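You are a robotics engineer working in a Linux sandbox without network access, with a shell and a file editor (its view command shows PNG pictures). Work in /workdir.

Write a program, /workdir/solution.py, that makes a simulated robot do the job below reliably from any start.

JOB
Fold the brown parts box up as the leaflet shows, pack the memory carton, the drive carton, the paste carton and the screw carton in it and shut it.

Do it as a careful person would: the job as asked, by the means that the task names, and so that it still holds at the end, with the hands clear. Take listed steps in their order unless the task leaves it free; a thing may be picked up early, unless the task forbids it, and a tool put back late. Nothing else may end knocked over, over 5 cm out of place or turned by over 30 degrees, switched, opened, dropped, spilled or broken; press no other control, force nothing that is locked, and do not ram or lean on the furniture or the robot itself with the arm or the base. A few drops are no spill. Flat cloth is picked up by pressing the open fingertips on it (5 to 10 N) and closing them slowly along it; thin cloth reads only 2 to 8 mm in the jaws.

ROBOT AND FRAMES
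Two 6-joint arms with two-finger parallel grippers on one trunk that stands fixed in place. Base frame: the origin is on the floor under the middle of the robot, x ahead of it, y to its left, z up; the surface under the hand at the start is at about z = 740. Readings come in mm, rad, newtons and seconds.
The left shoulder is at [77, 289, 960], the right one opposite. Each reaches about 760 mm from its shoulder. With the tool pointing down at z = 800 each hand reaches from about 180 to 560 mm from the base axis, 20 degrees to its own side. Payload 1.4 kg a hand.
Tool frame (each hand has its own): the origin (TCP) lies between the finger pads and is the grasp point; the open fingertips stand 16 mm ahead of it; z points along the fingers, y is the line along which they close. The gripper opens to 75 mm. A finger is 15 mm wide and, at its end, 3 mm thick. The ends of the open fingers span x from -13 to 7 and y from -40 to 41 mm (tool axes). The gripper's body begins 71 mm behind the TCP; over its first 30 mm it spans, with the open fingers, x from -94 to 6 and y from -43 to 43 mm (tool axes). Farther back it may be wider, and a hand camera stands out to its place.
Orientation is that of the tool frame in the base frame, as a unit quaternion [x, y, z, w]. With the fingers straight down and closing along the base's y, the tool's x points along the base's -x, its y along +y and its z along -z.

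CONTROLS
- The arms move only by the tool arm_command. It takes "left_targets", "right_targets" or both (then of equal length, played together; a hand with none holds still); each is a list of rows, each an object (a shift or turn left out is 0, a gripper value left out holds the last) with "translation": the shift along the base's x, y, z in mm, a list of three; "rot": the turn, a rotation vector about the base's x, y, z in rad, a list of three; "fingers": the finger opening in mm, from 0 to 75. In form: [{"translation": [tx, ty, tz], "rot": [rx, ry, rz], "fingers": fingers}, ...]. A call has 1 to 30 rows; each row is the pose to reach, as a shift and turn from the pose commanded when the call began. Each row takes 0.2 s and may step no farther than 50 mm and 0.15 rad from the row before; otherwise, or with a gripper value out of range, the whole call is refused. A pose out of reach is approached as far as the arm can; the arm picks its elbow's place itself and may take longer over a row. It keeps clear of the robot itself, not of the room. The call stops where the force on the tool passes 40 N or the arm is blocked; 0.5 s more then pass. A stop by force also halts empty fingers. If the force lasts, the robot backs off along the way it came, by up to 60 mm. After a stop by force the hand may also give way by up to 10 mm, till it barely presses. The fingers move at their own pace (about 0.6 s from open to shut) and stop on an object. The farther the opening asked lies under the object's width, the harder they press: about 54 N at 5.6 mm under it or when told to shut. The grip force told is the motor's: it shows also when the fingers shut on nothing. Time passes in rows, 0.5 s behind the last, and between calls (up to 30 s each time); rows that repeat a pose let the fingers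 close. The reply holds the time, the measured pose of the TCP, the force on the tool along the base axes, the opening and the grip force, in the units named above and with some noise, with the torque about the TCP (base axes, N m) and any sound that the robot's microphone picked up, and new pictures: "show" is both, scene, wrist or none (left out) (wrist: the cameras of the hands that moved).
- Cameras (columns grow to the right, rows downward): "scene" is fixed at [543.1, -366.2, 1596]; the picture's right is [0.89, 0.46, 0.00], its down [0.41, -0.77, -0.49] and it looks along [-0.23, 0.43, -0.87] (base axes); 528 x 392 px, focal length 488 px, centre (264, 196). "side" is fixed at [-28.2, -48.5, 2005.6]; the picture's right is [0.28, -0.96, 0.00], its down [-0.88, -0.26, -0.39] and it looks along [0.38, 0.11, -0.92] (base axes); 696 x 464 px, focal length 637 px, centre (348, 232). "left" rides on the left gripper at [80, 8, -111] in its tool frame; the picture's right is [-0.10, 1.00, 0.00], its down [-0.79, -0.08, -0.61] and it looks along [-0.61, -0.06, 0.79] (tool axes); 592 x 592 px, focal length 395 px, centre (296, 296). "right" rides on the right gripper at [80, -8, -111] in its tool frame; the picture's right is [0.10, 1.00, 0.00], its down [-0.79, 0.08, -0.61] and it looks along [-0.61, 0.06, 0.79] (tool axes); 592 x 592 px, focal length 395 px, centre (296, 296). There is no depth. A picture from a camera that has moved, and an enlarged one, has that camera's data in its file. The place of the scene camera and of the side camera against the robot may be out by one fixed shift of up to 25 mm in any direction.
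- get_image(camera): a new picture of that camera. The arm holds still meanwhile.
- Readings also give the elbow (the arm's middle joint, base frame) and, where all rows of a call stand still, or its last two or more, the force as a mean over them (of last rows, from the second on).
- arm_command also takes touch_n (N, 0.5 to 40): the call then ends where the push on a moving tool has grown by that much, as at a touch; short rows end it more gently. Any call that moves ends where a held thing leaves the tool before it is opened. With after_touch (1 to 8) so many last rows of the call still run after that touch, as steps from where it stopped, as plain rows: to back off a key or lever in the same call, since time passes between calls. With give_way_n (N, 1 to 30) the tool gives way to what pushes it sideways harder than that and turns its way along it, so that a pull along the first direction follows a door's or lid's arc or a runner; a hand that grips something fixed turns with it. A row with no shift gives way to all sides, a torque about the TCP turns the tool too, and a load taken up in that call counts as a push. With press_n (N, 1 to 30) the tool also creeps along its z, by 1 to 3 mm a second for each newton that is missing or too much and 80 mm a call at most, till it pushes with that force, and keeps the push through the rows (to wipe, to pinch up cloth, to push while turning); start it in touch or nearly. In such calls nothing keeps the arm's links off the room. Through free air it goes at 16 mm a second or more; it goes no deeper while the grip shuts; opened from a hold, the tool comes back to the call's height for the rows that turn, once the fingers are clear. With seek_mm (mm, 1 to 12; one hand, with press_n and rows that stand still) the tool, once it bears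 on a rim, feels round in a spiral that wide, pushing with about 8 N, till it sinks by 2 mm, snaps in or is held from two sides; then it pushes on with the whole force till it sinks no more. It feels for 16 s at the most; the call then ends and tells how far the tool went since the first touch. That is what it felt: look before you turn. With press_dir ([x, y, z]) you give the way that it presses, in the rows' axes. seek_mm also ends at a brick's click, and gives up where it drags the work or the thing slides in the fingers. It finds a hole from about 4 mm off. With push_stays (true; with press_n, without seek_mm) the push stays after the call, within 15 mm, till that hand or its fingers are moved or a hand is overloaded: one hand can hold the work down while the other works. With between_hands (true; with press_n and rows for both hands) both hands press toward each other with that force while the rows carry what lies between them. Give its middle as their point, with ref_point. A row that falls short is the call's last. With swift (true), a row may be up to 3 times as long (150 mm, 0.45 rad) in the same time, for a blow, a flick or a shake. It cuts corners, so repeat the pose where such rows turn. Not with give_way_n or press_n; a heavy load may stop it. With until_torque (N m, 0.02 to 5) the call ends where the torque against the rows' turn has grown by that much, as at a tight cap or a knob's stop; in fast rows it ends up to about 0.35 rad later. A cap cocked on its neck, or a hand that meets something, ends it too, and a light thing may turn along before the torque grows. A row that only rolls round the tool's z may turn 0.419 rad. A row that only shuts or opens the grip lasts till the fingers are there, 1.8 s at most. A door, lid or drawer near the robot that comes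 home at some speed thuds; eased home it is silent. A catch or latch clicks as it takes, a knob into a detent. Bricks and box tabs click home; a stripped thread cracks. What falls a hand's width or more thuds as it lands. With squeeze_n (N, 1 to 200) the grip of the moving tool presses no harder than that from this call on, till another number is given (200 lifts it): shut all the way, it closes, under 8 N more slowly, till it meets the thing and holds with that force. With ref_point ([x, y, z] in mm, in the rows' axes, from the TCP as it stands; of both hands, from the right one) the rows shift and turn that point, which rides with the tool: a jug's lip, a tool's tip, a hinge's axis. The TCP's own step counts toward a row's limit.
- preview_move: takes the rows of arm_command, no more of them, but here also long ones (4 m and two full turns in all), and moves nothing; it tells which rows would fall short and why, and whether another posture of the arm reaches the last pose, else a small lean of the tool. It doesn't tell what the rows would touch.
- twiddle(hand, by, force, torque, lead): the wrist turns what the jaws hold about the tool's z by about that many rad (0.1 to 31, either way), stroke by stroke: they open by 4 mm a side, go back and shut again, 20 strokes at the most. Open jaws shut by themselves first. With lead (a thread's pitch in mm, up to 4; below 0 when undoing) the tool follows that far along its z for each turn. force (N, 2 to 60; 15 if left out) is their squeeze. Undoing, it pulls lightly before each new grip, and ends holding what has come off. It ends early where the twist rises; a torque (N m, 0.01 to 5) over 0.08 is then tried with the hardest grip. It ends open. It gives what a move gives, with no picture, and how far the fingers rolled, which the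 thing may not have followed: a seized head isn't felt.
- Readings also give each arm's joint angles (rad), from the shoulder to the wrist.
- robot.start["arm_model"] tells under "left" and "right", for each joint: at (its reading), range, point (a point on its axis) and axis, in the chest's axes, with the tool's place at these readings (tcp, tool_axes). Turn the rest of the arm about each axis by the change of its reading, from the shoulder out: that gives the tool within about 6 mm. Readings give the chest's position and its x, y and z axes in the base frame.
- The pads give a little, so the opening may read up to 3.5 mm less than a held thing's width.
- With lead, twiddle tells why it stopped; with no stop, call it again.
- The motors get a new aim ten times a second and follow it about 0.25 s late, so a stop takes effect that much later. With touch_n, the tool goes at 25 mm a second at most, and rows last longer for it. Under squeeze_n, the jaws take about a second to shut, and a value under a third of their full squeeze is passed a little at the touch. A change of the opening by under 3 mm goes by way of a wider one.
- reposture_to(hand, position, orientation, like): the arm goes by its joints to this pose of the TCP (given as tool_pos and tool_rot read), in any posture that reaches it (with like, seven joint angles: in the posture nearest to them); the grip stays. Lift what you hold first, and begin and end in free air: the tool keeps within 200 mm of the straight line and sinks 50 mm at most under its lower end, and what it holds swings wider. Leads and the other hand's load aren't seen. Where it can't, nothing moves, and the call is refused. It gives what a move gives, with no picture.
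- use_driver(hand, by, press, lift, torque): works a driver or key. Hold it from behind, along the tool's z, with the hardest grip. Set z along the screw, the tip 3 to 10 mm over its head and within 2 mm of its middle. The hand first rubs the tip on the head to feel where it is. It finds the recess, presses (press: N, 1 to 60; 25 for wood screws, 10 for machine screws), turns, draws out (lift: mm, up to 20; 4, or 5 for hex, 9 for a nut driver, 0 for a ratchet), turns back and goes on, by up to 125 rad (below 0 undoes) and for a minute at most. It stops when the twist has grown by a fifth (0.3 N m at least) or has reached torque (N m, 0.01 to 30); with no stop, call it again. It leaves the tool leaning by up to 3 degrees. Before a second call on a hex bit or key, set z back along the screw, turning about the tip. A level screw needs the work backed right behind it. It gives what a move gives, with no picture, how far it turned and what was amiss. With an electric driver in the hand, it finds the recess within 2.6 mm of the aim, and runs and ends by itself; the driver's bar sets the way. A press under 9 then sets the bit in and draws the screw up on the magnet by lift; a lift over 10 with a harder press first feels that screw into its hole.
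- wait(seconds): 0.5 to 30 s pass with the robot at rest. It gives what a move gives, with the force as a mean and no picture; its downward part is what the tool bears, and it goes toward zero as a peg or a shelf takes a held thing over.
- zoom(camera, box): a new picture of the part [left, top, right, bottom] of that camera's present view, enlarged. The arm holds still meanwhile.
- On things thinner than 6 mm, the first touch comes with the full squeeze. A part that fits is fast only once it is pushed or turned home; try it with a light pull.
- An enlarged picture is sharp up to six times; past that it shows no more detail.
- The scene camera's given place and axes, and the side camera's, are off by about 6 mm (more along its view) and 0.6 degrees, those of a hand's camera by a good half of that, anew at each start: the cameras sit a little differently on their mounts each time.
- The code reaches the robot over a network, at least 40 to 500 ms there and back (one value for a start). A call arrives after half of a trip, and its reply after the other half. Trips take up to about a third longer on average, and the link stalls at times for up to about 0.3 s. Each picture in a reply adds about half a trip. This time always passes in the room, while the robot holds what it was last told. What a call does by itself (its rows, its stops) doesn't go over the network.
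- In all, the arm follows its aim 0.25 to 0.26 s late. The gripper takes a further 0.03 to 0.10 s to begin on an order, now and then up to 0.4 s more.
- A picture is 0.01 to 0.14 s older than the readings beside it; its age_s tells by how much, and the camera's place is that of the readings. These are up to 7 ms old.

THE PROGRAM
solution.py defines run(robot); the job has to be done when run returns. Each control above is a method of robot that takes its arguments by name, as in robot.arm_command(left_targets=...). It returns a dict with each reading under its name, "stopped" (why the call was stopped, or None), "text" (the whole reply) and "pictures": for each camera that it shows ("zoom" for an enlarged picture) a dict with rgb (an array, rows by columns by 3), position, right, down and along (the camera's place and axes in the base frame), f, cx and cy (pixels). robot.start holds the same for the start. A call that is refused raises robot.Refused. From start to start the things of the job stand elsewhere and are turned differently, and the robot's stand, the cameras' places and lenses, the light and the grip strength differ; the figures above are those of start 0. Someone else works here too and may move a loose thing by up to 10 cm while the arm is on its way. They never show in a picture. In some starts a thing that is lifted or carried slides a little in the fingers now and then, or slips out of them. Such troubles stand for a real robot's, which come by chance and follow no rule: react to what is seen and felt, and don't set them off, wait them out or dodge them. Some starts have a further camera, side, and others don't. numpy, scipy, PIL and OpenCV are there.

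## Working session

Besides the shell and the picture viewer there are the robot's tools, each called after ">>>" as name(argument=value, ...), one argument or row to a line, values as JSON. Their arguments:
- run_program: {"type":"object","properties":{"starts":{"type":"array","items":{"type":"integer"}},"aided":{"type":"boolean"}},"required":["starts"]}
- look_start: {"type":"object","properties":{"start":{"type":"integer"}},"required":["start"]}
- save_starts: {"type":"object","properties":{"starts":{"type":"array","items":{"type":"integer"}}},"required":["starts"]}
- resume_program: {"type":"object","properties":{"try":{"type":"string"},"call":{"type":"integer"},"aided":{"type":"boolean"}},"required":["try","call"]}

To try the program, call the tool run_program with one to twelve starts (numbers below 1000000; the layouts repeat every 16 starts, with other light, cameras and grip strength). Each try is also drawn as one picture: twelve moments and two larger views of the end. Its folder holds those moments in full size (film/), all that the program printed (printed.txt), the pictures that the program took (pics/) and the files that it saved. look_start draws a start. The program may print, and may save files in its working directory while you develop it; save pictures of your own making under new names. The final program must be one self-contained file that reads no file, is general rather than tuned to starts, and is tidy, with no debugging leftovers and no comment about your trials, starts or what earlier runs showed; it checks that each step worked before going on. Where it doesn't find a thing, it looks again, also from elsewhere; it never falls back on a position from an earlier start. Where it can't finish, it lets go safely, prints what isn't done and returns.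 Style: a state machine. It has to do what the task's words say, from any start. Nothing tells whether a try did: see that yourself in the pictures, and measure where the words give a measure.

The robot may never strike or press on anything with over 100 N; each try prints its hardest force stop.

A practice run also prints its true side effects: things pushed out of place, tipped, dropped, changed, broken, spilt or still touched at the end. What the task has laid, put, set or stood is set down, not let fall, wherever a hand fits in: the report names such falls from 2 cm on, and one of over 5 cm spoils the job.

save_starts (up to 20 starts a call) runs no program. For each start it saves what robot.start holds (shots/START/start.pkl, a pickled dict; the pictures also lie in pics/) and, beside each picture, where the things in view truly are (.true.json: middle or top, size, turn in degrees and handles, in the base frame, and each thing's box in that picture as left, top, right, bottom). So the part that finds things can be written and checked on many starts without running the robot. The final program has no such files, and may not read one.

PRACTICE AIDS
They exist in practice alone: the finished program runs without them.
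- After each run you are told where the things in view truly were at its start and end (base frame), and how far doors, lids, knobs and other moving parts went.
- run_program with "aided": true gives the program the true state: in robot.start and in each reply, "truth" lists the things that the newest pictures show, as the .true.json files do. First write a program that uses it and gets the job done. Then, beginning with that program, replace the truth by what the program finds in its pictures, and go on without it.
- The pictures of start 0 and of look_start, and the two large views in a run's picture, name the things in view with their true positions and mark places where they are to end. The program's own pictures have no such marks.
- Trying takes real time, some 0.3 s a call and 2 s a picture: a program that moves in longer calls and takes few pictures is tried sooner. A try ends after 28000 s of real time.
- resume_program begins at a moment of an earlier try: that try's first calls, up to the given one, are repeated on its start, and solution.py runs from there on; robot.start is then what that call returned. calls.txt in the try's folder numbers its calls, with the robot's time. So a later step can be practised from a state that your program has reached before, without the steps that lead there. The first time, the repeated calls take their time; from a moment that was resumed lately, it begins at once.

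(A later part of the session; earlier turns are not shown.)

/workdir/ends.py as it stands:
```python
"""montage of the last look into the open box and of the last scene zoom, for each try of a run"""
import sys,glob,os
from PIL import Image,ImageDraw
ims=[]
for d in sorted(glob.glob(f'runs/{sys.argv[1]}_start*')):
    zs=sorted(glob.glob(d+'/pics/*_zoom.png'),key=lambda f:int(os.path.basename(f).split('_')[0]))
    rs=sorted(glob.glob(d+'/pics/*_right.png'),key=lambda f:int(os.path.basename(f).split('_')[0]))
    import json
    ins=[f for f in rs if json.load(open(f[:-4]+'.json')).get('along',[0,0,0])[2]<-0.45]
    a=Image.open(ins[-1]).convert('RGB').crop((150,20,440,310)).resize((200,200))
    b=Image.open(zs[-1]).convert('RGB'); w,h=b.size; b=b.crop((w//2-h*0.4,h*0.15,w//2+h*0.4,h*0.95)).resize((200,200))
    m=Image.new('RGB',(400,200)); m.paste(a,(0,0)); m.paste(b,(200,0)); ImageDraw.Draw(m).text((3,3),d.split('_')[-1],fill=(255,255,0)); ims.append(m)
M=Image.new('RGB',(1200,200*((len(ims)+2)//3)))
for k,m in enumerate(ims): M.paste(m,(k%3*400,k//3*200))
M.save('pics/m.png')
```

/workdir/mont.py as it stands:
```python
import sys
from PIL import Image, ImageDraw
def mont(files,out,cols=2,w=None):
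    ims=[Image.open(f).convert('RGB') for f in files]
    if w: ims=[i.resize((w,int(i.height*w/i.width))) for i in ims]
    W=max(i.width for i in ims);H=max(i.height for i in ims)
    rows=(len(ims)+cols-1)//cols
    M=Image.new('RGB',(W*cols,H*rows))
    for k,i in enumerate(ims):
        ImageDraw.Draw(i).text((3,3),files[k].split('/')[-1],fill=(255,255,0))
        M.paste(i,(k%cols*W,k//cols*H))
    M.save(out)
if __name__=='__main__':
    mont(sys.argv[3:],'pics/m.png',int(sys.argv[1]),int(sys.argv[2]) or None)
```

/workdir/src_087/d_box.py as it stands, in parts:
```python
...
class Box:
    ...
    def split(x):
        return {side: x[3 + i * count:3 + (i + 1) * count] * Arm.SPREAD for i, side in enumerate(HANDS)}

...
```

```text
truly, parts that move: brown parts box left side turns from 90 (shut) to 0 (open) degrees: 0 at the start, 0 to 147.1 on the way, 89.3 at the end; brown parts box left front ear turns from 90 (shut) to 0 (open) degrees: -0 at the start, -29.5 to 153.4 on the way, 89.6 at the end; brown parts box left back ear turns from 90 (shut) to 0 (open) degrees: 0 at the start, -26.3 to 158.3 on the way, 89.6 at the end; brown parts box front wall turns from 90 (shut) to 0 (open) degrees: -0 at the start, -0.3 to 90.5 on the way, 89.5 at the end; brown parts box back wall turns from 90 (shut) to 0 (open) degrees: -0 at the start, -0.6 to 90.6 on the way, 87.5 at the end; brown parts box wall top turns from 90 (shut) to 0 (open) degrees: -0 at the start, -0 to 98.1 on the way, 81.1 at the end; brown parts box left lid wing turns from 90 (shut) to 0 (open) degrees: 0 at the start, 0 to 166.9 on the way, 98.2 at the end; brown parts box inner wall turns from 90 (shut) to 0 (open) degrees: -0 at the start, -0 to 107.3 on the way, 98 at the end
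While trying to pack the paste carton: the fingers missed the paste carton
The box is folded, packed and shut.

start 128: the program ran to its end; ended at 1048 s after 526 calls; force stops 0; side effects: none; picture: runs/087_start128/film.png
truly, at the start (base frame, mm): brown parts box middle [424.0, 154.0, 741.0], turned 2.0 degrees; memory carton middle [430.0, -137.0, 749.0], turned -165.0 degrees; brown parts box inside top [424.0, 155.0, 743.0], turned 2.0 degrees; drive carton middle [450.0, -212.0, 749.0], turned 9.0 degrees; paste carton middle [544.0, -87.0, 750.0], turned -18.0 degrees; screw carton middle [625.0, -134.0, 750.0], turned -144.0 degrees; thumb screw middle [333.0, -600.0, 789.0], turned -90.0 degrees; red shroud middle [375.0, -520.0, 787.0], turned -90.0 degrees; thumb screw middle [333.0, -440.0, 789.0], turned -90.0 degrees; black fan middle [375.0, -556.0, 775.0], turned -90.0 degrees; black fan middle [375.0, -484.0, 775.0], turned -90.0 degrees; thumb screw middle [417.0, -600.0, 789.0], turned -90.0 degrees; graphics card middle [371.0, -517.0, 766.0], turned -90.0 degrees; thumb screw middle [417.0, -440.0, 789.0], turned -90.0 degrees; brown parts box left side middle [313.0, 150.0, 741.0], turned to 0.0 degrees (shut 90.0, open 0.0); brown parts box left front ear middle [316.0, 53.0, 742.0], turned to 0.0 degrees (shut 90.0, open 0.0)
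truly, at the end (base frame, mm): brown parts box middle [399.0, 61.0, 741.0], turned 0.0 degrees; memory carton middle [424.0, 88.0, 752.0], turned 180.0 degrees; brown parts box inside top [399.0, 63.0, 743.0], turned 0.0 degrees; drive carton middle [356.0, 92.0, 752.0], turned 89.0 degrees; paste carton middle [368.0, 35.0, 753.0], turned 0.0 degrees; screw carton middle [441.0, 35.0, 753.0], turned -91.0 degrees; brown parts box wall top middle [398.0, -8.0, 791.0], turned to 82.3 degrees (shut 90.0, open 0.0); brown parts box left front ear middle [341.0, -7.0, 766.0], turned to 89.6 degrees (shut 90.0, open 0.0); brown parts box front wall middle [398.0, -11.0, 766.0], turned to 89.5 degrees (shut 90.0, open 0.0); brown parts box left back ear middle [340.0, 130.0, 766.0], turned to 89.6 degrees (shut 90.0, open 0.0); brown parts box inner wall middle [398.0, -4.0, 767.0], turned to 96.8 degrees (shut 90.0, open 0.0); brown parts box lid flap middle [398.0, 1.0, 769.0], turned to 86.7 degrees (shut 90.0, open 0.0); brown parts box back wall middle [399.0, 134.0, 766.0], turned to 87.5 degrees (shut 90.0, open 0.0); brown parts box lid middle [399.0, 68.0, 790.0], turned to 93.0 degrees (shut 90.0, open 0.0); brown parts box left lid wing middle [319.0, 66.0, 772.0], turned to 96.6 degrees (shut 90.0, open 0.0); brown parts box left side middle [312.0, 62.0, 766.0], turned to 89.3 degrees (shut 90.0, open 0.0)
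truly, parts that move: brown parts box left side turns from 90 (shut) to 0 (open) degrees: 0 at the start, 0 to 147 on the way, 89.3 at the end; brown parts box left front ear turns from 90 (shut) to 0 (open) degrees: 0 at the start, -28.8 to 154.3 on the way, 89.6 at the end; brown parts box left back ear turns from 90 (shut) to 0 (open) degrees: 0 at the start, -25.8 to 159.2 on the way, 89.6 at the end; brown parts box front wall turns from 90 (shut) to 0 (open) degrees: 0 at the start, -0.3 to 90.5 on the way, 89.5 at the end; brown parts box back wall turns from 90 (shut) to 0 (open) degrees: 0 at the start, -0.9 to 90.5 on the way, 87.5 at the end; brown parts box wall top turns from 90 (shut) to 0 (open) degrees: 0 at the start, 0 to 97.9 on the way, 82.3 at the end; brown parts box inner wall turns from 90 (shut) to 0 (open) degrees: 0 at the start, 0 to 102.6 on the way, 96.8 at the end; brown parts box left lid wing turns from 90 (shut) to 0 (open) degrees: 0 at the start, 0 to 165.2 on the way, 96.6 at the end
The box is folded, packed and shut.

start 129: the program ran to its end; ended at 1084 s after 589 calls; force stops 0; side effects: none; picture: runs/087_start129/film.png
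truly, at the start (base frame, mm): brown parts box middle [425.0, 198.0, 741.0], turned -12.0 degrees; memory carton middle [630.0, -162.0, 749.0], turned 116.0 degrees; brown parts box inside top [425.0, 200.0, 743.0], turned -12.0 degrees; drive carton middle [386.0, -157.0, 749.0], turned -82.0 degrees; paste carton middle [380.0, -68.0, 750.0], turned 5.0 degrees; screw carton middle [463.0, -50.0, 750.0], turned -73.0 degrees; yellow tray middle [355.0, -280.0, 752.0], turned -90.0 degrees; cracked fan middle [465.0, -285.0, 747.0], turned -82.0 degrees; brown parts box left front ear middle [296.0, 126.0, 741.0], turned to -0.0 degrees (shut 90.0, open 0.0); thumb screw middle [333.0, -390.0, 789.0], turned -90.0 degrees; thumb screw middle [417.0, -390.0, 789.0], turned -90.0 degrees; brown parts box left side middle [316.0, 221.0, 741.0], turned to 0.0 degrees (shut 90.0, open 0.0); brown parts box front wall middle [405.0, 104.0, 741.0], turned to -0.0 degrees (shut 90.0, open 0.0); brown parts box wall top middle [399.0, 76.0, 741.0], turned to -0.0 degrees (shut 90.0, open 0.0); brown parts box inner wall middle [393.0, 50.0, 741.0], turned to -0.0 degrees (shut 90.0, open 0.0); black fan middle [375.0, -434.0, 775.0], turned -90.0 degrees
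truly, at the end (base frame, mm): brown parts box middle [396.0, 50.0, 741.0], turned 0.0 degrees; memory carton middle [424.0, 78.0, 752.0], turned 0.0 degrees; brown parts box inside top [396.0, 52.0, 743.0], turned 0.0 degrees; drive carton middle [357.0, 80.0, 752.0], turned 91.0 degrees; paste carton middle [369.0, 25.0, 753.0], turned 0.0 degrees; screw carton middle [439.0, 24.0, 753.0], turned -91.0 degrees; brown parts box wall top middle [396.0, -19.0, 791.0], turned to 80.8 degrees (shut 90.0, open 0.0); brown parts box left front ear middle [339.0, -18.0, 766.0], turned to 89.6 degrees (shut 90.0, open 0.0); brown parts box front wall middle [396.0, -22.0, 766.0], turned to 89.5 degrees (shut 90.0, open 0.0); brown parts box left back ear middle [337.0, 118.0, 766.0], turned to 89.6 degrees (shut 90.0, open 0.0); brown parts box lid flap middle [396.0, -10.0, 770.0], turned to 87.0 degrees (shut 90.0, open 0.0); brown parts box inner wall middle [396.0, -15.0, 767.0], turned to 98.3 degrees (shut 90.0, open 0.0); brown parts box back wall middle [396.0, 123.0, 766.0], turned to 87.5 degrees (shut 90.0, open 0.0); brown parts box lid middle [396.0, 57.0, 790.0], turned to 92.7 degrees (shut 90.0, open 0.0); brown parts box left lid wing middle [316.0, 54.0, 772.0], turned to 96.2 degrees (shut 90.0, open 0.0); brown parts box left side middle [309.0, 50.0, 766.0], turned to 89.3 degrees (shut 90.0, open 0.0)
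truly, parts that move: brown parts box left front ear turns from 90 (shut) to 0 (open) degrees: -0 at the start, -30 to 154 on the way, 89.6 at the end; brown parts box left side turns from 90 (shut) to 0 (open) degrees: 0 at the start, 0 to 147.2 on the way, 89.3 at the end; brown parts box front wall turns from 90 (shut) to 0 (open) degrees: -0 at the start, -0.2 to 90.4 on the way, 89.5 at the end; brown parts box wall top turns from 90 (shut) to 0 (open) degrees: -0 at the start, -0.1 to 98.1 on the way, 80.8 at the end; brown parts box inner wall turns from 90 (shut) to 0 (open) degrees: -0 at the start, -0 to 107.1 on the way, 98.3 at the end; brown parts box left back ear turns from 90 (shut) to 0 (open) degrees: 0 at the start, -26.7 to 156 on the way, 89.6 at the end; brown parts box back wall turns from 90 (shut) to 0 (open) degrees: -0 at the start, -0.6 to 90.5 on the way, 87.5 at the end; brown parts box left lid wing turns from 90 (shut) to 0 (open) degrees: 0 at the start, 0 to 164.5 on the way, 96.2 at the end
The box is folded, packed and shut.

start 130: the program ran to its end; ended at 1054 s after 581 calls; force stops 0; side effects: none; picture: runs/087_start130/film.png
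truly, at the start (base frame, mm): brown parts box middle [378.0, 143.0, 741.0], turned 19.0 degrees; memory carton middle [578.0, -169.0, 749.0], turned 20.0 degrees; brown parts box inside top [377.0, 144.0, 743.0], turned 19.0 degrees; drive carton middle [388.0, -111.0, 749.0], turned 96.0 degrees; paste carton middle [465.0, -85.0, 750.0], turned -100.0 degrees; screw carton middle [533.0, -63.0, 750.0], turned 158.0 degrees; brown parts box left side middle [273.0, 106.0, 741.0], turned to -0.0 degrees (shut 90.0, open 0.0); brown parts box left front ear middle [305.0, 14.0, 741.0], turned to -0.0 degrees (shut 90.0, open 0.0); brown parts box left back ear middle [241.0, 197.0, 741.0], turned to 0.0 degrees (shut 90.0, open 0.0); brown parts box front wall middle [409.0, 52.0, 741.0], turned to -0.0 degrees (shut 90.0, open 0.0); brown parts box back wall middle [346.0, 234.0, 741.0], turned to -0.0 degrees (shut 90.0, open 0.0); brown parts box wall top middle [419.0, 26.0, 741.0], turned to -0.0 degrees (shut 90.0, open 0.0); brown parts box inner wall middle [428.0, 0.0, 741.0], turned to -0.0 degrees (shut 90.0, open 0.0); brown parts box right side middle [483.0, 180.0, 741.0], turned to -0.0 degrees (shut 90.0, open 0.0); yellow tray middle [355.0, -280.0, 752.0], turned -90.0 degrees; brown parts box left lid wing middle [220.0, 289.0, 741.0], turned to 0.0 degrees (shut 90.0, open 0.0)
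truly, at the end (base frame, mm): brown parts box middle [394.0, 50.0, 741.0], turned 0.0 degrees; memory carton middle [423.0, 76.0, 752.0], turned 0.0 degrees; drive carton middle [354.0, 80.0, 752.0], turned 90.0 degrees; paste carton middle [369.0, 25.0, 753.0], turned 179.0 degrees; screw carton middle [438.0, 20.0, 753.0], turned -92.0 degrees; brown parts box wall top middle [394.0, -18.0, 791.0], turned to 79.8 degrees (shut 90.0, open 0.0); brown parts box left front ear middle [336.0, -18.0, 766.0], turned to 89.6 degrees (shut 90.0, open 0.0); brown parts box front wall middle [394.0, -22.0, 766.0], turned to 89.5 degrees (shut 90.0, open 0.0); brown parts box lid flap middle [394.0, -10.0, 771.0], turned to 87.4 degrees (shut 90.0, open 0.0); brown parts box left back ear middle [335.0, 119.0, 766.0], turned to 89.6 degrees (shut 90.0, open 0.0); brown parts box inner wall middle [394.0, -15.0, 768.0], turned to 99.3 degrees (shut 90.0, open 0.0); brown parts box back wall middle [395.0, 123.0, 766.0], turned to 87.4 degrees (shut 90.0, open 0.0); brown parts box lid middle [394.0, 57.0, 791.0], turned to 92.2 degrees (shut 90.0, open 0.0); brown parts box left lid wing middle [315.0, 55.0, 773.0], turned to 97.7 degrees (shut 90.0, open 0.0); brown parts box left side middle [308.0, 51.0, 766.0], turned to 89.2 degrees (shut 90.0, open 0.0); brown parts box right front ear middle [452.0, -19.0, 766.0], turned to 89.6 degrees (shut 90.0, open 0.0)
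truly, parts that move: brown parts box left side turns from 90 (shut) to 0 (open) degrees: -0 at the start, -0 to 146.6 on the way, 89.2 at the end; brown parts box left front ear turns from 90 (shut) to 0 (open) degrees: -0 at the start, -27.9 to 151.8 on the way, 89.6 at the end; brown parts box left back ear turns from 90 (shut) to 0 (open) degrees: 0 at the start, -25.6 to 155 on the way, 89.6 at the end; brown parts box front wall turns from 90 (shut) to 0 (open) degrees: -0 at the start, -0.2 to 90.5 on the way, 89.5 at the end; brown parts box back wall turns from 90 (shut) to 0 (open) degrees: -0 at the start, -0.7 to 90.5 on the way, 87.4 at the end; brown parts box wall top turns from 90 (shut) to 0 (open) degrees: -0 at the start, -0.1 to 98.2 on the way, 79.8 at the end; brown parts box inner wall turns from 90 (shut) to 0 (open) degrees: -0 at the start, -0 to 110.4 on the way, 99.3 at the end; brown parts box right side turns from 90 (shut) to 0 (open) degrees: -0 at the start, -0 to 146.9 on the way, 89.2 at the end
The box is folded, packed and shut.

start 131: the program ran to its end; ended at 1265 s after 582 calls; force stops 0; side effects: none; picture: runs/087_start131/film.png
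truly, at the start (base frame, mm): brown parts box middle [459.0, 149.0, 741.0], turned -1.0 degrees; memory carton middle [562.0, -151.0, 749.0], turned 95.0 degrees; brown parts box inside top [459.0, 151.0, 743.0], turned -1.0 degrees; drive carton middle [674.0, -203.0, 749.0], turned 27.0 degrees; paste carton middle [597.0, -272.0, 750.0], turned 3.0 degrees; screw carton middle [416.0, -141.0, 750.0], turned 48.0 degrees; brown parts box left side middle [347.0, 151.0, 741.0], turned to -0.0 degrees (shut 90.0, open 0.0); brown parts box left front ear middle [346.0, 53.0, 741.0], turned to -0.0 degrees (shut 90.0, open 0.0); brown parts box left back ear middle [349.0, 247.0, 741.0], turned to 0.0 degrees (shut 90.0, open 0.0); yellow tray middle [455.0, -330.0, 752.0], turned -90.0 degrees; brown parts box front wall middle [457.0, 53.0, 741.0], turned to -0.0 degrees (shut 90.0, open 0.0); brown parts box wall top middle [457.0, 25.0, 741.0], turned to -0.0 degrees (shut 90.0, open 0.0); brown parts box back wall middle [460.0, 246.0, 741.0], turned to -0.0 degrees (shut 90.0, open 0.0); brown parts box inner wall middle [457.0, -2.0, 741.0], turned to 0.0 degrees (shut 90.0, open 0.0); brown parts box left lid wing middle [361.0, 341.0, 741.0], turned to 0.0 degrees (shut 90.0, open 0.0); brown parts box lid middle [461.0, 337.0, 741.0], turned to 0.0 degrees (shut 90.0, open 0.0)
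truly, at the end (base frame, mm): brown parts box middle [436.0, 53.0, 741.0], turned 0.0 degrees; memory carton middle [467.0, 78.0, 752.0], turned 1.0 degrees; brown parts box inside top [436.0, 55.0, 743.0], turned 0.0 degrees; drive carton middle [397.0, 82.0, 752.0], turned 90.0 degrees; paste carton middle [408.0, 28.0, 753.0], turned 1.0 degrees; screw carton middle [480.0, 23.0, 753.0], turned 90.0 degrees; brown parts box wall top middle [437.0, -15.0, 791.0], turned to 79.7 degrees (shut 90.0, open 0.0); brown parts box left front ear middle [379.0, -15.0, 766.0], turned to 89.6 degrees (shut 90.0, open 0.0); brown parts box left back ear middle [377.0, 122.0, 766.0], turned to 89.6 degrees (shut 90.0, open 0.0); brown parts box front wall middle [437.0, -19.0, 766.0], turned to 89.5 degrees (shut 90.0, open 0.0); brown parts box lid flap middle [437.0, -7.0, 771.0], turned to 87.2 degrees (shut 90.0, open 0.0); brown parts box inner wall middle [437.0, -11.0, 768.0], turned to 99.4 degrees (shut 90.0, open 0.0); brown parts box left lid wing middle [356.0, 57.0, 772.0], turned to 95.1 degrees (shut 90.0, open 0.0); brown parts box left side middle [350.0, 53.0, 766.0], turned to 89.2 degrees (shut 90.0, open 0.0); brown parts box back wall middle [436.0, 126.0, 766.0], turned to 87.4 degrees (shut 90.0, open 0.0); brown parts box lid middle [436.0, 60.0, 791.0], turned to 92.4 degrees (shut 90.0, open 0.0)
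truly, parts that move: brown parts box left side turns from 90 (shut) to 0 (open) degrees: -0 at the start, -0 to 147.9 on the way, 89.2 at the end; brown parts box left front ear turns from 90 (shut) to 0 (open) degrees: -0 at the start, -33.2 to 148.1 on the way, 89.6 at the end; brown parts box left back ear turns from 90 (shut) to 0 (open) degrees: 0 at the start, -28 to 159.4 on the way, 89.6 at the end; brown parts box front wall turns from 90 (shut) to 0 (open) degrees: -0 at the start, -0.2 to 90.5 on the way, 89.5 at the end; brown parts box wall top turns from 90 (shut) to 0 (open) degrees: -0 at the start, -0 to 98.1 on the way, 79.7 at the end; brown parts box back wall turns from 90 (shut) to 0 (open) degrees: -0 at the start, -0.1 to 90.5 on the way, 87.4 at the end; brown parts box inner wall turns from 90 (shut) to 0 (open) degrees: 0 at the start, -0.2 to 110.1 on the way, 99.4 at the end; brown parts box left lid wing turns from 90 (shut) to 0 (open) degrees: 0 at the start, 0 to 161.8 on the way, 95.1 at the end
While trying to pack the drive carton: the fingers missed the drive carton
The box is folded, packed and shut.

start 132: the program ran to its end; ended at 1027 s after 559 calls; force stops 0; side effects: none; picture: runs/087_start132/film.png
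truly, at the start (base frame, mm): brown parts box middle [432.0, 163.0, 741.0], turned 3.0 degrees; memory carton middle [314.0, -54.0, 749.0], turned 180.0 degrees; brown parts box inside top [432.0, 165.0, 743.0], turned 3.0 degrees; drive carton middle [576.0, -72.0, 749.0], turned 109.0 degrees; paste carton middle [497.0, -112.0, 750.0], turned -138.0 degrees; screw carton middle [299.0, -158.0, 750.0], turned -164.0 degrees; brown parts box left side middle [321.0, 158.0, 741.0], turned to 0.0 degrees (shut 90.0, open 0.0); brown parts box left back ear middle [317.0, 253.0, 741.0], turned to 0.0 degrees (shut 90.0, open 0.0); yellow tray middle [355.0, -280.0, 752.0], turned -90.0 degrees; brown parts box left front ear middle [326.0, 60.0, 741.0], turned to -0.0 degrees (shut 90.0, open 0.0); brown parts box back wall middle [428.0, 259.0, 741.0], turned to -0.0 degrees (shut 90.0, open 0.0); brown parts box front wall middle [437.0, 67.0, 741.0], turned to -0.0 degrees (shut 90.0, open 0.0); brown parts box wall top middle [438.0, 39.0, 741.0], turned to -0.0 degrees (shut 90.0, open 0.0); cracked fan middle [465.0, -285.0, 747.0], turned -82.0 degrees; brown parts box inner wall middle [439.0, 12.0, 741.0], turned to -0.0 degrees (shut 90.0, open 0.0); thumb screw middle [333.0, -390.0, 789.0], turned -90.0 degrees
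truly, at the end (base frame, mm): brown parts box middle [398.0, 51.0, 741.0], turned -1.0 degrees; memory carton middle [424.0, 75.0, 752.0], turned -180.0 degrees; brown parts box inside top [398.0, 52.0, 743.0], turned -1.0 degrees; drive carton middle [353.0, 81.0, 752.0], turned -89.0 degrees; paste carton middle [370.0, 25.0, 753.0], turned -180.0 degrees; screw carton middle [438.0, 24.0, 753.0], turned -90.0 degrees; brown parts box wall top middle [398.0, -18.0, 791.0], turned to 80.1 degrees (shut 90.0, open 0.0); brown parts box left front ear middle [340.0, -17.0, 766.0], turned to 89.6 degrees (shut 90.0, open 0.0); brown parts box left back ear middle [340.0, 120.0, 766.0], turned to 89.7 degrees (shut 90.0, open 0.0); brown parts box front wall middle [398.0, -21.0, 766.0], turned to 89.5 degrees (shut 90.0, open 0.0); brown parts box inner wall middle [398.0, -14.0, 768.0], turned to 99.0 degrees (shut 90.0, open 0.0); brown parts box lid flap middle [398.0, -10.0, 768.0], turned to 86.2 degrees (shut 90.0, open 0.0); brown parts box back wall middle [399.0, 123.0, 766.0], turned to 87.5 degrees (shut 90.0, open 0.0); brown parts box lid middle [398.0, 58.0, 789.0], turned to 93.5 degrees (shut 90.0, open 0.0); brown parts box left lid wing middle [319.0, 56.0, 771.0], turned to 97.1 degrees (shut 90.0, open 0.0); brown parts box left side middle [312.0, 51.0, 766.0], turned to 89.4 degrees (shut 90.0, open 0.0)
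truly, parts that move: brown parts box left side turns from 90 (shut) to 0 (open) degrees: 0 at the start, 0 to 147 on the way, 89.4 at the end; brown parts box left back ear turns from 90 (shut) to 0 (open) degrees: 0 at the start, -26.5 to 157.7 on the way, 89.7 at the end; brown parts box left front ear turns from 90 (shut) to 0 (open) degrees: -0 at the start, -28.9 to 154.4 on the way, 89.6 at the end; brown parts box back wall turns from 90 (shut) to 0 (open) degrees: -0 at the start, -0.9 to 90.5 on the way, 87.5 at the end; brown parts box front wall turns from 90 (shut) to 0 (open) degrees: -0 at the start, -0.2 to 90.5 on the way, 89.5 at the end; brown parts box wall top turns from 90 (shut) to 0 (open) degrees: -0 at the start, -0 to 98.1 on the way, 80.1 at the end; brown parts box inner wall turns from 90 (shut) to 0 (open) degrees: -0 at the start, -0.1 to 108.7 on the way, 99 at the end; brown parts box right side turns from 90 (shut) to 0 (open) degrees: 0 at the start, 0 to 147.8 on the way, 89.4 at the end
The box is folded, packed and shut.

start 133: the program ran to its end; ended at 1184 s after 593 calls; force stops 0; side effects: none; picture: runs/087_start133/film.png
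truly, at the start (base frame, mm): brown parts box middle [476.0, 196.0, 741.0], turned 5.0 degrees; memory carton middle [658.0, -131.0, 749.0], turned -38.0 degrees; brown parts box inside top [475.0, 198.0, 743.0], turned 5.0 degrees; drive carton middle [455.0, -109.0, 749.0], turned 174.0 degrees; paste carton middle [392.0, -31.0, 750.0], turned 144.0 degrees; screw carton middle [551.0, -116.0, 750.0], turned 126.0 degrees; thumb screw middle [383.0, -500.0, 789.0], turned -90.0 degrees; thumb screw middle [383.0, -340.0, 789.0], turned -90.0 degrees; brown parts box left side middle [365.0, 186.0, 741.0], turned to 0.0 degrees (shut 90.0, open 0.0); brown parts box left front ear middle [374.0, 89.0, 741.0], turned to -0.0 degrees (shut 90.0, open 0.0); red shroud middle [425.0, -420.0, 787.0], turned -90.0 degrees; black fan middle [425.0, -456.0, 775.0], turned -90.0 degrees; black fan middle [425.0, -384.0, 775.0], turned -90.0 degrees; graphics card middle [421.0, -417.0, 766.0], turned -90.0 degrees; thumb screw middle [467.0, -500.0, 789.0], turned -90.0 degrees; brown parts box left back ear middle [356.0, 281.0, 741.0], turned to 0.0 degrees (shut 90.0, open 0.0)
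truly, at the end (base frame, mm): brown parts box middle [438.0, 58.0, 741.0], turned 0.0 degrees; memory carton middle [462.0, 83.0, 752.0], turned 0.0 degrees; brown parts box inside top [438.0, 59.0, 743.0], turned 0.0 degrees; drive carton middle [395.0, 87.0, 752.0], turned -90.0 degrees; paste carton middle [410.0, 31.0, 753.0], turned 0.0 degrees; screw carton middle [481.0, 28.0, 753.0], turned 89.0 degrees; brown parts box wall top middle [438.0, -11.0, 791.0], turned to 79.5 degrees (shut 90.0, open 0.0); brown parts box left front ear middle [380.0, -10.0, 766.0], turned to 89.6 degrees (shut 90.0, open 0.0); brown parts box left back ear middle [379.0, 126.0, 766.0], turned to 89.6 degrees (shut 90.0, open 0.0); brown parts box front wall middle [437.0, -14.0, 766.0], turned to 89.5 degrees (shut 90.0, open 0.0); brown parts box inner wall middle [438.0, -7.0, 768.0], turned to 99.5 degrees (shut 90.0, open 0.0); brown parts box lid flap middle [438.0, -3.0, 769.0], turned to 86.6 degrees (shut 90.0, open 0.0); yellow tray middle [405.0, -230.0, 752.0], turned -90.0 degrees; brown parts box left lid wing middle [358.0, 62.0, 771.0], turned to 98.1 degrees (shut 90.0, open 0.0); brown parts box left side middle [351.0, 58.0, 766.0], turned to 89.3 degrees (shut 90.0, open 0.0); brown parts box back wall middle [438.0, 130.0, 766.0], turned to 87.5 degrees (shut 90.0, open 0.0)
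truly, parts that move: brown parts box left side turns from 90 (shut) to 0 (open) degrees: 0 at the start, 0 to 146.8 on the way, 89.3 at the end; brown parts box left front ear turns from 90 (shut) to 0 (open) degrees: -0 at the start, -27.9 to 153.2 on the way, 89.6 at the end; brown parts box left back ear turns from 90 (shut) to 0 (open) degrees: 0 at the start, -25.3 to 156.9 on the way, 89.6 at the end; brown parts box front wall turns from 90 (shut) to 0 (open) degrees: -0 at the start, -0.2 to 90.4 on the way, 89.5 at the end; brown parts box wall top turns from 90 (shut) to 0 (open) degrees: -0 at the start, -0.1 to 97.8 on the way, 79.5 at the end; brown parts box inner wall turns from 90 (shut) to 0 (open) degrees: -0 at the start, -0 to 110.2 on the way, 99.5 at the end; brown parts box back wall turns from 90 (shut) to 0 (open) degrees: -0 at the start, -0.9 to 90.5 on the way, 87.5 at the end; brown parts box left lid wing turns from 90 (shut) to 0 (open) degrees: 0 at the start, 0 to 167.2 on the way, 98.1 at the end
The box is folded, packed and shut.
```

```bash
cd /workdir && cp cand_087.py good_087.py; python3 ends.py 087; head -5 runs/087_start126/calls.txt; ls runs/087_start126 runs/087_start126/pics | head -20; ls runs/087_start126/pics | wc -l
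```

```text
1 3.2 s arm_command
2 5.7 s arm_command
3 5.8 s get_image
4 8.6 s arm_command
5 8.7 s get_image
runs/087_start126:
calls.txt
film
film.png
pics
printed.txt
solution.py

runs/087_start126/pics:
000_left.json
000_left.png
000_right.json
000_right.png
000_scene.json
000_scene.png
000_side.json
000_side.png
004_left.json
004_left.png
006_left.json
384
```

View /workdir/pics/m.png

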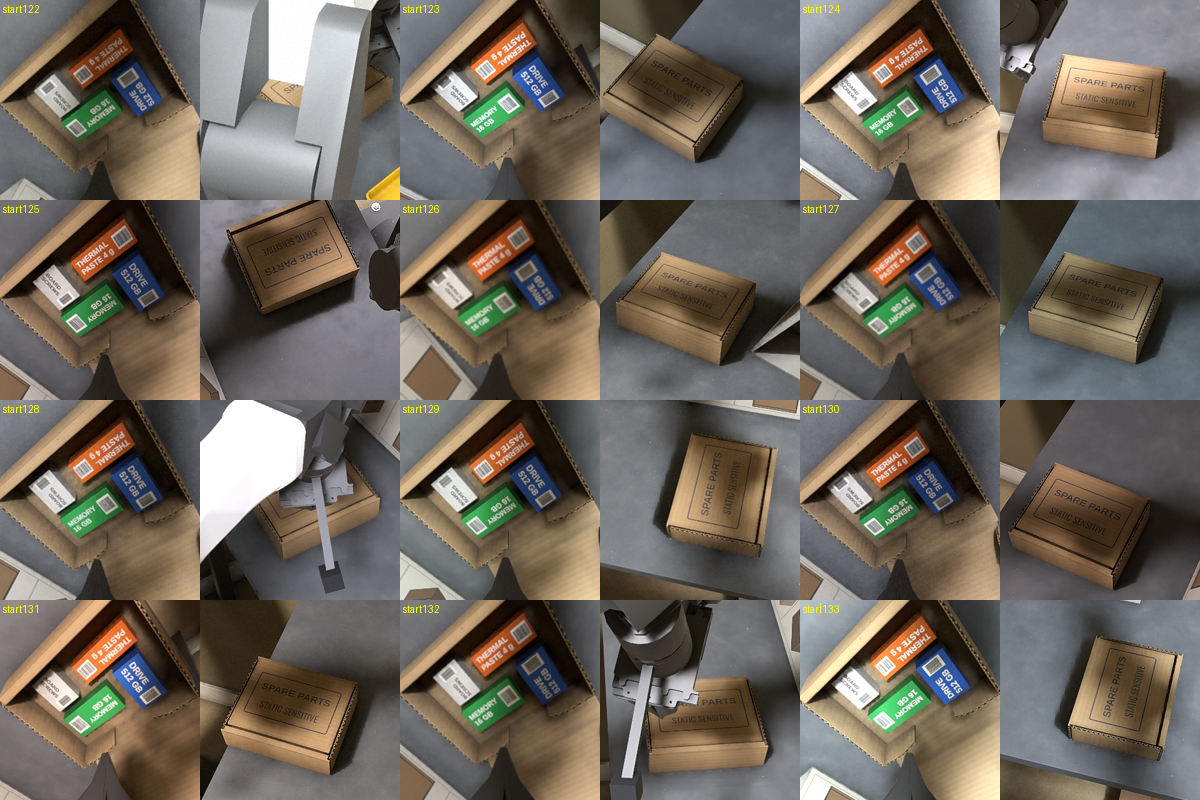

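```bash
cd /workdir && for s in 122 126 127 131; do echo "== $s"; awk '{c=substr($4,1,1); if(c=="g")printf " g%d",$1; else if(c=="z")printf " Z\n"; else printf "%s",(c=="a"?".":c)}' runs/087_start$s/calls.txt | tail -11; done; ls runs/087_start126/pics/*.png | tail -50 | xargs -n1 basename | tr '\n' ' '
```

```text
== 122
. g492.......w.... g505 g506 Z
. g509......... g519 g520 Z
. g523. g525. g527. g529. g531. g533 g534 Z
. g537........... g549. g551 g552 Z
. g555........... g567. g569 g570 Z
. g573........... g585. g587 g588 Z
. g591........ g600 g601 Z
. g604. g606. g608. g610. g612. g614........ g623. g625 g626 Z
. g629........... g641. g643 g644 Z
. g647. g649 g650 Z
. g653............w... g670 g671 Z
== 126
. g413.......w.... g426 g427 Z
. g430.......w.... g443 g444 Z
. g447......... g457 g458 Z
. g461. g463. g465. g467. g469. g471 g472 Z
. g475........ g484 g485 Z
. g488. g490. g492. g494. g496. g498........... g510. g512 g513 Z
. g516........... g528. g530 g531 Z
. g534........... g546. g548 g549 Z
. g552........... g564. g566 g567 Z
. g570. g572 g573 Z
. g576............w... g593 g594 Z
== 127
. g410.......w.... g423 g424 Z
. g427......... g437 g438 Z
. g441. g443. g445. g447. g449. g451 g452 Z
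. g455........... g467. g469 g470 Z
. g473........... g485. g487 g488 Z
. g491........ g500 g501 Z
. g504. g506. g508. g510. g512. g514........... g526. g528 g529 Z
. g532. g534........ g543. g545 g546 Z
. g549........... g561. g563 g564 Z
. g567. g569 g570 Z
. g573............w... g590 g591 Z
== 131
. g401......... g411 g412 Z
. g415. g417. g419. g421. g423. g425 g426 Z
. g429........... g441. g443 g444 Z
. g447........ g456 g457 Z
. g460. g462. g464. g466. g468. g470. g472........ g481. g483 g484 Z
. g487........... g499. g501 g502 Z
. g505......... g515. g517 g518 Z
. g521........... g533. g535 g536 Z
. g539........... g551. g553 g554 Z
. g557. g559 g560 Z
. g563............w... g580 g581 Z
499_zoom.png 501_right.png 511_left.png 512_right.png 513_zoom.png 515_right.png 517_right.png 519_right.png 521_right.png 523_right.png 526_left.png 527_right.png 528_zoom.png 530_right.png 539_left.png 540_right.png 541_zoom.png 543_right.png 545_right.png 547_right.png 549_right.png 551_right.png 553_right.png 566_right.png 568_left.png 569_right.png 570_zoom.png 572_right.png 584_right.png 586_left.png 587_right.png 588_zoom.png 590_right.png 603_right.png 605_left.png 606_right.png 607_zoom.png 609_right.png 621_right.png 623_left.png 624_right.png 625_zoom.png 627_right.png 629_left.png 630_right.png 631_zoom.png 633_left.png 651_left.png 652_right.png 653_zoom.png 
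```

```bash
cd /workdir && cat > pic_of.py <<'E'
import sys,glob
run=sys.argv[1]; calls=[l.split()[0] for l in open(f'runs/{run}/calls.txt') if l.split()[3] in('get_image','zoom')]
pics=sorted(p for p in glob.glob(f'runs/{run}/pics/*.png') if '/000_' not in p)
for c in sys.argv[2:]: print(pics[calls.index(c)])
E
python3 mont.py 6 220 $(python3 pic_of.py 087_start122 523 525 591 604 606 614) $(python3 pic_of.py 087_start126 461 463 475 488 490 498) $(python3 pic_of.py 087_start127 441 443 491 504 506 514) $(python3 pic_of.py 087_start131 419 421 447 464 466 470)
```

```text
(no output)
```

View /workdir/pics/m.png

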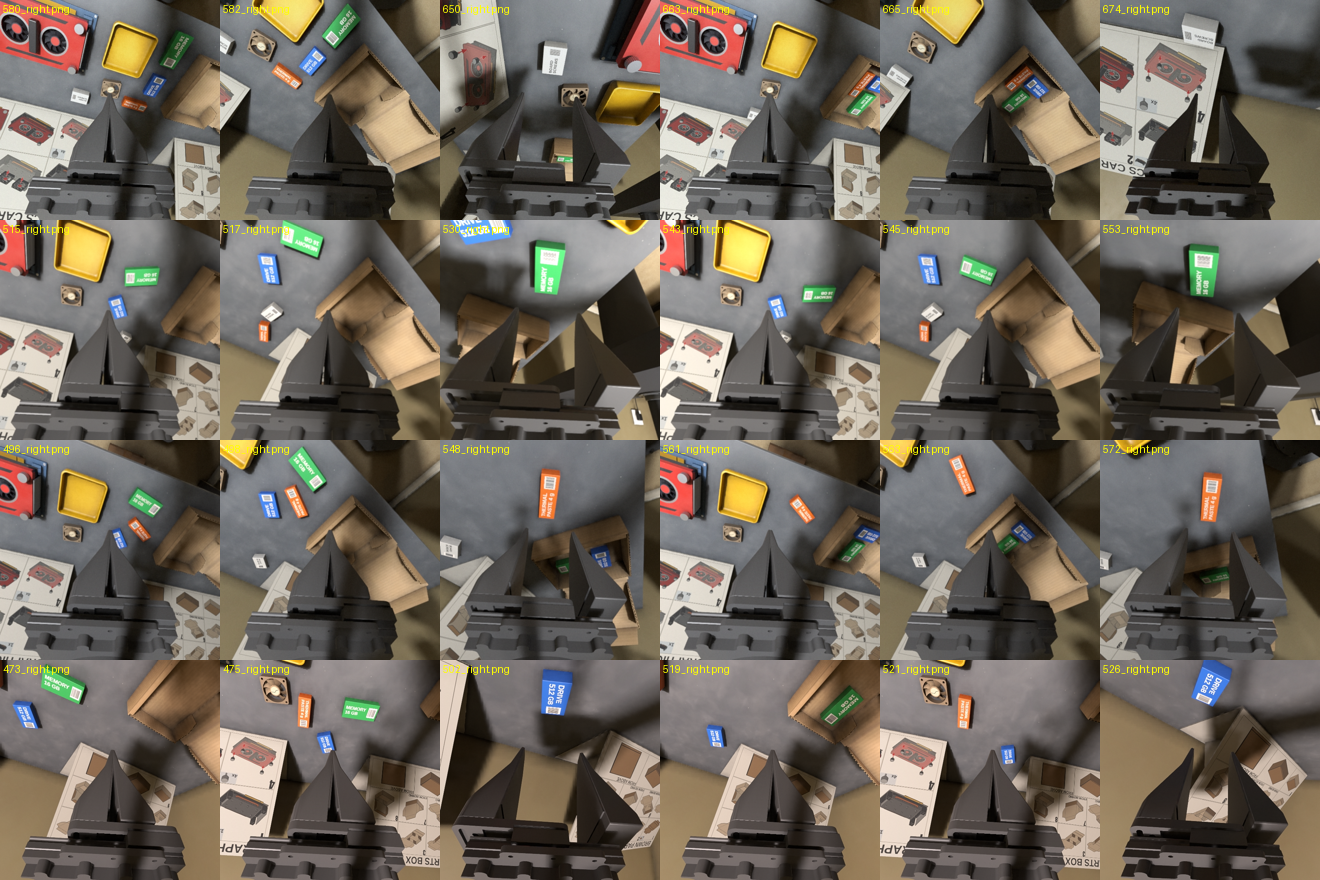

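>>> run_program(
  starts=[134,135,136,137,138,139,143,147,150,151,152,153],
)

```text
start 134: the program ran to its end; ended at 1136 s after 594 calls; force stops 0; side effects: none; picture: runs/088_start134/film.png
truly, at the start (base frame, mm): brown parts box middle [504.0, 215.0, 741.0], turned -1.0 degrees; memory carton middle [578.0, -2.0, 749.0], turned -85.0 degrees; brown parts box inside top [504.0, 217.0, 743.0], turned -1.0 degrees; drive carton middle [429.0, -104.0, 749.0], turned 42.0 degrees; paste carton middle [681.0, -44.0, 750.0], turned 170.0 degrees; screw carton middle [702.0, -162.0, 750.0], turned 10.0 degrees; thumb screw middle [433.0, -500.0, 789.0], turned -90.0 degrees; brown parts box left side middle [393.0, 217.0, 741.0], turned to 0.0 degrees (shut 90.0, open 0.0); black fan middle [475.0, -456.0, 775.0], turned -90.0 degrees; red shroud middle [475.0, -420.0, 787.0], turned -90.0 degrees; thumb screw middle [517.0, -500.0, 789.0], turned -90.0 degrees; brown parts box left front ear middle [391.0, 120.0, 741.0], turned to -0.0 degrees (shut 90.0, open 0.0); thumb screw middle [433.0, -340.0, 789.0], turned -90.0 degrees; brown parts box left back ear middle [395.0, 313.0, 741.0], turned to 0.0 degrees (shut 90.0, open 0.0); black fan middle [475.0, -384.0, 775.0], turned -90.0 degrees; graphics card middle [471.0, -417.0, 766.0], turned -90.0 degrees
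truly, at the end (base frame, mm): brown parts box middle [436.0, 55.0, 741.0], turned 0.0 degrees; memory carton middle [466.0, 79.0, 752.0], turned -180.0 degrees; brown parts box inside top [436.0, 57.0, 743.0], turned 0.0 degrees; drive carton middle [398.0, 83.0, 752.0], turned 89.0 degrees; paste carton middle [407.0, 28.0, 753.0], turned 180.0 degrees; screw carton middle [479.0, 24.0, 753.0], turned 89.0 degrees; brown parts box wall top middle [436.0, -14.0, 791.0], turned to 80.2 degrees (shut 90.0, open 0.0); brown parts box left front ear middle [378.0, -13.0, 766.0], turned to 89.6 degrees (shut 90.0, open 0.0); brown parts box left back ear middle [377.0, 124.0, 766.0], turned to 89.6 degrees (shut 90.0, open 0.0); brown parts box front wall middle [436.0, -17.0, 766.0], turned to 89.5 degrees (shut 90.0, open 0.0); brown parts box lid flap middle [436.0, -5.0, 770.0], turned to 87.2 degrees (shut 90.0, open 0.0); brown parts box inner wall middle [436.0, -10.0, 768.0], turned to 98.8 degrees (shut 90.0, open 0.0); brown parts box left lid wing middle [356.0, 60.0, 772.0], turned to 96.8 degrees (shut 90.0, open 0.0); brown parts box left side middle [349.0, 56.0, 766.0], turned to 89.2 degrees (shut 90.0, open 0.0); brown parts box back wall middle [437.0, 128.0, 766.0], turned to 87.5 degrees (shut 90.0, open 0.0); brown parts box lid middle [436.0, 62.0, 791.0], turned to 92.5 degrees (shut 90.0, open 0.0)
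truly, parts that move: brown parts box left side turns from 90 (shut) to 0 (open) degrees: 0 at the start, 0 to 147.1 on the way, 89.2 at the end; brown parts box left front ear turns from 90 (shut) to 0 (open) degrees: -0 at the start, -29.4 to 150.4 on the way, 89.6 at the end; brown parts box left back ear turns from 90 (shut) to 0 (open) degrees: 0 at the start, -26.9 to 157.6 on the way, 89.6 at the end; brown parts box front wall turns from 90 (shut) to 0 (open) degrees: -0 at the start, -0.2 to 90.5 on the way, 89.5 at the end; brown parts box back wall turns from 90 (shut) to 0 (open) degrees: -0 at the start, -0.9 to 90.5 on the way, 87.5 at the end; brown parts box wall top turns from 90 (shut) to 0 (open) degrees: -0 at the start, -0 to 98.1 on the way, 80.2 at the end; brown parts box left lid wing turns from 90 (shut) to 0 (open) degrees: 0 at the start, 0 to 165.2 on the way, 96.8 at the end; brown parts box inner wall turns from 90 (shut) to 0 (open) degrees: -0 at the start, -0 to 103.2 on the way, 98.8 at the end
The box is folded, packed and shut.

start 135: the program ran to its end; ended at 1160 s after 599 calls; force stops 0; side effects: none; picture: runs/088_start135/film.png
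truly, at the start (base frame, mm): brown parts box middle [470.0, 292.0, 741.0], turned -2.0 degrees; memory carton middle [410.0, -62.0, 749.0], turned 116.0 degrees; brown parts box inside top [470.0, 294.0, 743.0], turned -2.0 degrees; drive carton middle [405.0, 80.0, 749.0], turned 30.0 degrees; paste carton middle [587.0, 46.0, 750.0], turned 2.0 degrees; screw carton middle [567.0, -95.0, 750.0], turned 63.0 degrees; brown parts box left front ear middle [355.0, 199.0, 741.0], turned to -0.0 degrees (shut 90.0, open 0.0); brown parts box left side middle [359.0, 297.0, 741.0], turned to 0.0 degrees (shut 90.0, open 0.0); brown parts box front wall middle [466.0, 196.0, 741.0], turned to -0.0 degrees (shut 90.0, open 0.0); yellow tray middle [405.0, -180.0, 752.0], turned -90.0 degrees; brown parts box wall top middle [465.0, 168.0, 741.0], turned to -0.0 degrees (shut 90.0, open 0.0); brown parts box inner wall middle [464.0, 141.0, 741.0], turned to -0.0 degrees (shut 90.0, open 0.0); brown parts box left back ear middle [363.0, 392.0, 741.0], turned to 0.0 degrees (shut 90.0, open 0.0); thumb screw middle [383.0, -290.0, 789.0], turned -90.0 degrees; brown parts box back wall middle [474.0, 388.0, 741.0], turned to -0.0 degrees (shut 90.0, open 0.0); cracked fan middle [515.0, -185.0, 747.0], turned -82.0 degrees
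truly, at the end (base frame, mm): brown parts box middle [435.0, 53.0, 741.0], turned 0.0 degrees; memory carton middle [464.0, 79.0, 752.0], turned 1.0 degrees; brown parts box inside top [435.0, 54.0, 743.0], turned 0.0 degrees; drive carton middle [396.0, 82.0, 752.0], turned 90.0 degrees; paste carton middle [410.0, 27.0, 753.0], turned 0.0 degrees; screw carton middle [480.0, 27.0, 753.0], turned 89.0 degrees; brown parts box wall top middle [435.0, -16.0, 791.0], turned to 80.8 degrees (shut 90.0, open 0.0); brown parts box left front ear middle [377.0, -16.0, 766.0], turned to 89.6 degrees (shut 90.0, open 0.0); yellow tray middle [405.0, -180.0, 752.0], turned -90.0 degrees; thumb screw middle [383.0, -290.0, 789.0], turned -90.0 degrees; brown parts box left back ear middle [376.0, 121.0, 766.0], turned to 89.7 degrees (shut 90.0, open 0.0); brown parts box front wall middle [435.0, -19.0, 766.0], turned to 89.5 degrees (shut 90.0, open 0.0); brown parts box inner wall middle [435.0, -12.0, 767.0], turned to 98.2 degrees (shut 90.0, open 0.0); brown parts box lid flap middle [435.0, -8.0, 768.0], turned to 86.4 degrees (shut 90.0, open 0.0); brown parts box left lid wing middle [355.0, 57.0, 771.0], turned to 96.0 degrees (shut 90.0, open 0.0); brown parts box left side middle [348.0, 53.0, 766.0], turned to 89.4 degrees (shut 90.0, open 0.0)
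truly, parts that move: brown parts box left front ear turns from 90 (shut) to 0 (open) degrees: -0 at the start, -29.7 to 151 on the way, 89.6 at the end; brown parts box left side turns from 90 (shut) to 0 (open) degrees: 0 at the start, 0 to 147.1 on the way, 89.4 at the end; brown parts box front wall turns from 90 (shut) to 0 (open) degrees: -0 at the start, -0.3 to 90.5 on the way, 89.5 at the end; brown parts box wall top turns from 90 (shut) to 0 (open) degrees: -0 at the start, -0.1 to 97.9 on the way, 80.8 at the end; brown parts box inner wall turns from 90 (shut) to 0 (open) degrees: -0 at the start, -0 to 100.8 on the way, 98.2 at the end; brown parts box left back ear turns from 90 (shut) to 0 (open) degrees: 0 at the start, -27.1 to 157.5 on the way, 89.7 at the end; brown parts box back wall turns from 90 (shut) to 0 (open) degrees: -0 at the start, -0.9 to 90.5 on the way, 87.5 at the end; brown parts box left lid wing turns from 90 (shut) to 0 (open) degrees: 0 at the start, 0 to 163.9 on the way, 96 at the end
The box is folded, packed and shut.

start 136: the program ran to its end; ended at 1065 s after 608 calls; force stops 0; side effects: none; picture: runs/088_start136/film.png
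truly, at the start (base frame, mm): brown parts box middle [384.0, 212.0, 741.0], turned 9.0 degrees; memory carton middle [315.0, -81.0, 749.0], turned -108.0 degrees; brown parts box inside top [383.0, 214.0, 743.0], turned 9.0 degrees; drive carton middle [380.0, -93.0, 749.0], turned -90.0 degrees; paste carton middle [539.0, -138.0, 750.0], turned 107.0 degrees; screw carton middle [519.0, -1.0, 750.0], turned -93.0 degrees; brown parts box left side middle [274.0, 194.0, 741.0], turned to 0.0 degrees (shut 90.0, open 0.0); brown parts box left front ear middle [290.0, 98.0, 741.0], turned to -0.0 degrees (shut 90.0, open 0.0); brown parts box left back ear middle [259.0, 288.0, 741.0], turned to 0.0 degrees (shut 90.0, open 0.0); yellow tray middle [355.0, -230.0, 752.0], turned -90.0 degrees; brown parts box inner wall middle [409.0, 62.0, 741.0], turned to -0.0 degrees (shut 90.0, open 0.0); brown parts box front wall middle [399.0, 117.0, 741.0], turned to -0.0 degrees (shut 90.0, open 0.0); brown parts box wall top middle [404.0, 90.0, 741.0], turned to -0.0 degrees (shut 90.0, open 0.0); brown parts box back wall middle [368.0, 307.0, 741.0], turned to -0.0 degrees (shut 90.0, open 0.0); thumb screw middle [333.0, -340.0, 789.0], turned -90.0 degrees; brown parts box left lid wing middle [253.0, 383.0, 741.0], turned to 0.0 degrees (shut 90.0, open 0.0)
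truly, at the end (base frame, mm): brown parts box middle [394.0, 54.0, 741.0], turned 1.0 degrees; memory carton middle [421.0, 81.0, 752.0], turned -179.0 degrees; brown parts box inside top [394.0, 56.0, 743.0], turned 1.0 degrees; paste carton middle [371.0, 28.0, 753.0], turned 0.0 degrees; screw carton middle [437.0, 30.0, 753.0], turned -90.0 degrees; brown parts box wall top middle [395.0, -14.0, 791.0], turned to 80.9 degrees (shut 90.0, open 0.0); brown parts box left front ear middle [337.0, -15.0, 766.0], turned to 89.6 degrees (shut 90.0, open 0.0); brown parts box left back ear middle [334.0, 122.0, 766.0], turned to 89.6 degrees (shut 90.0, open 0.0); brown parts box front wall middle [395.0, -17.0, 766.0], turned to 89.5 degrees (shut 90.0, open 0.0); brown parts box inner wall middle [395.0, -10.0, 767.0], turned to 98.1 degrees (shut 90.0, open 0.0); brown parts box lid flap middle [394.0, -6.0, 769.0], turned to 86.6 degrees (shut 90.0, open 0.0); brown parts box back wall middle [393.0, 127.0, 766.0], turned to 87.5 degrees (shut 90.0, open 0.0); yellow tray middle [355.0, -230.0, 752.0], turned -90.0 degrees; brown parts box lid middle [394.0, 61.0, 790.0], turned to 93.1 degrees (shut 90.0, open 0.0); brown parts box left lid wing middle [314.0, 58.0, 771.0], turned to 97.5 degrees (shut 90.0, open 0.0); brown parts box left side middle [307.0, 54.0, 766.0], turned to 89.3 degrees (shut 90.0, open 0.0)
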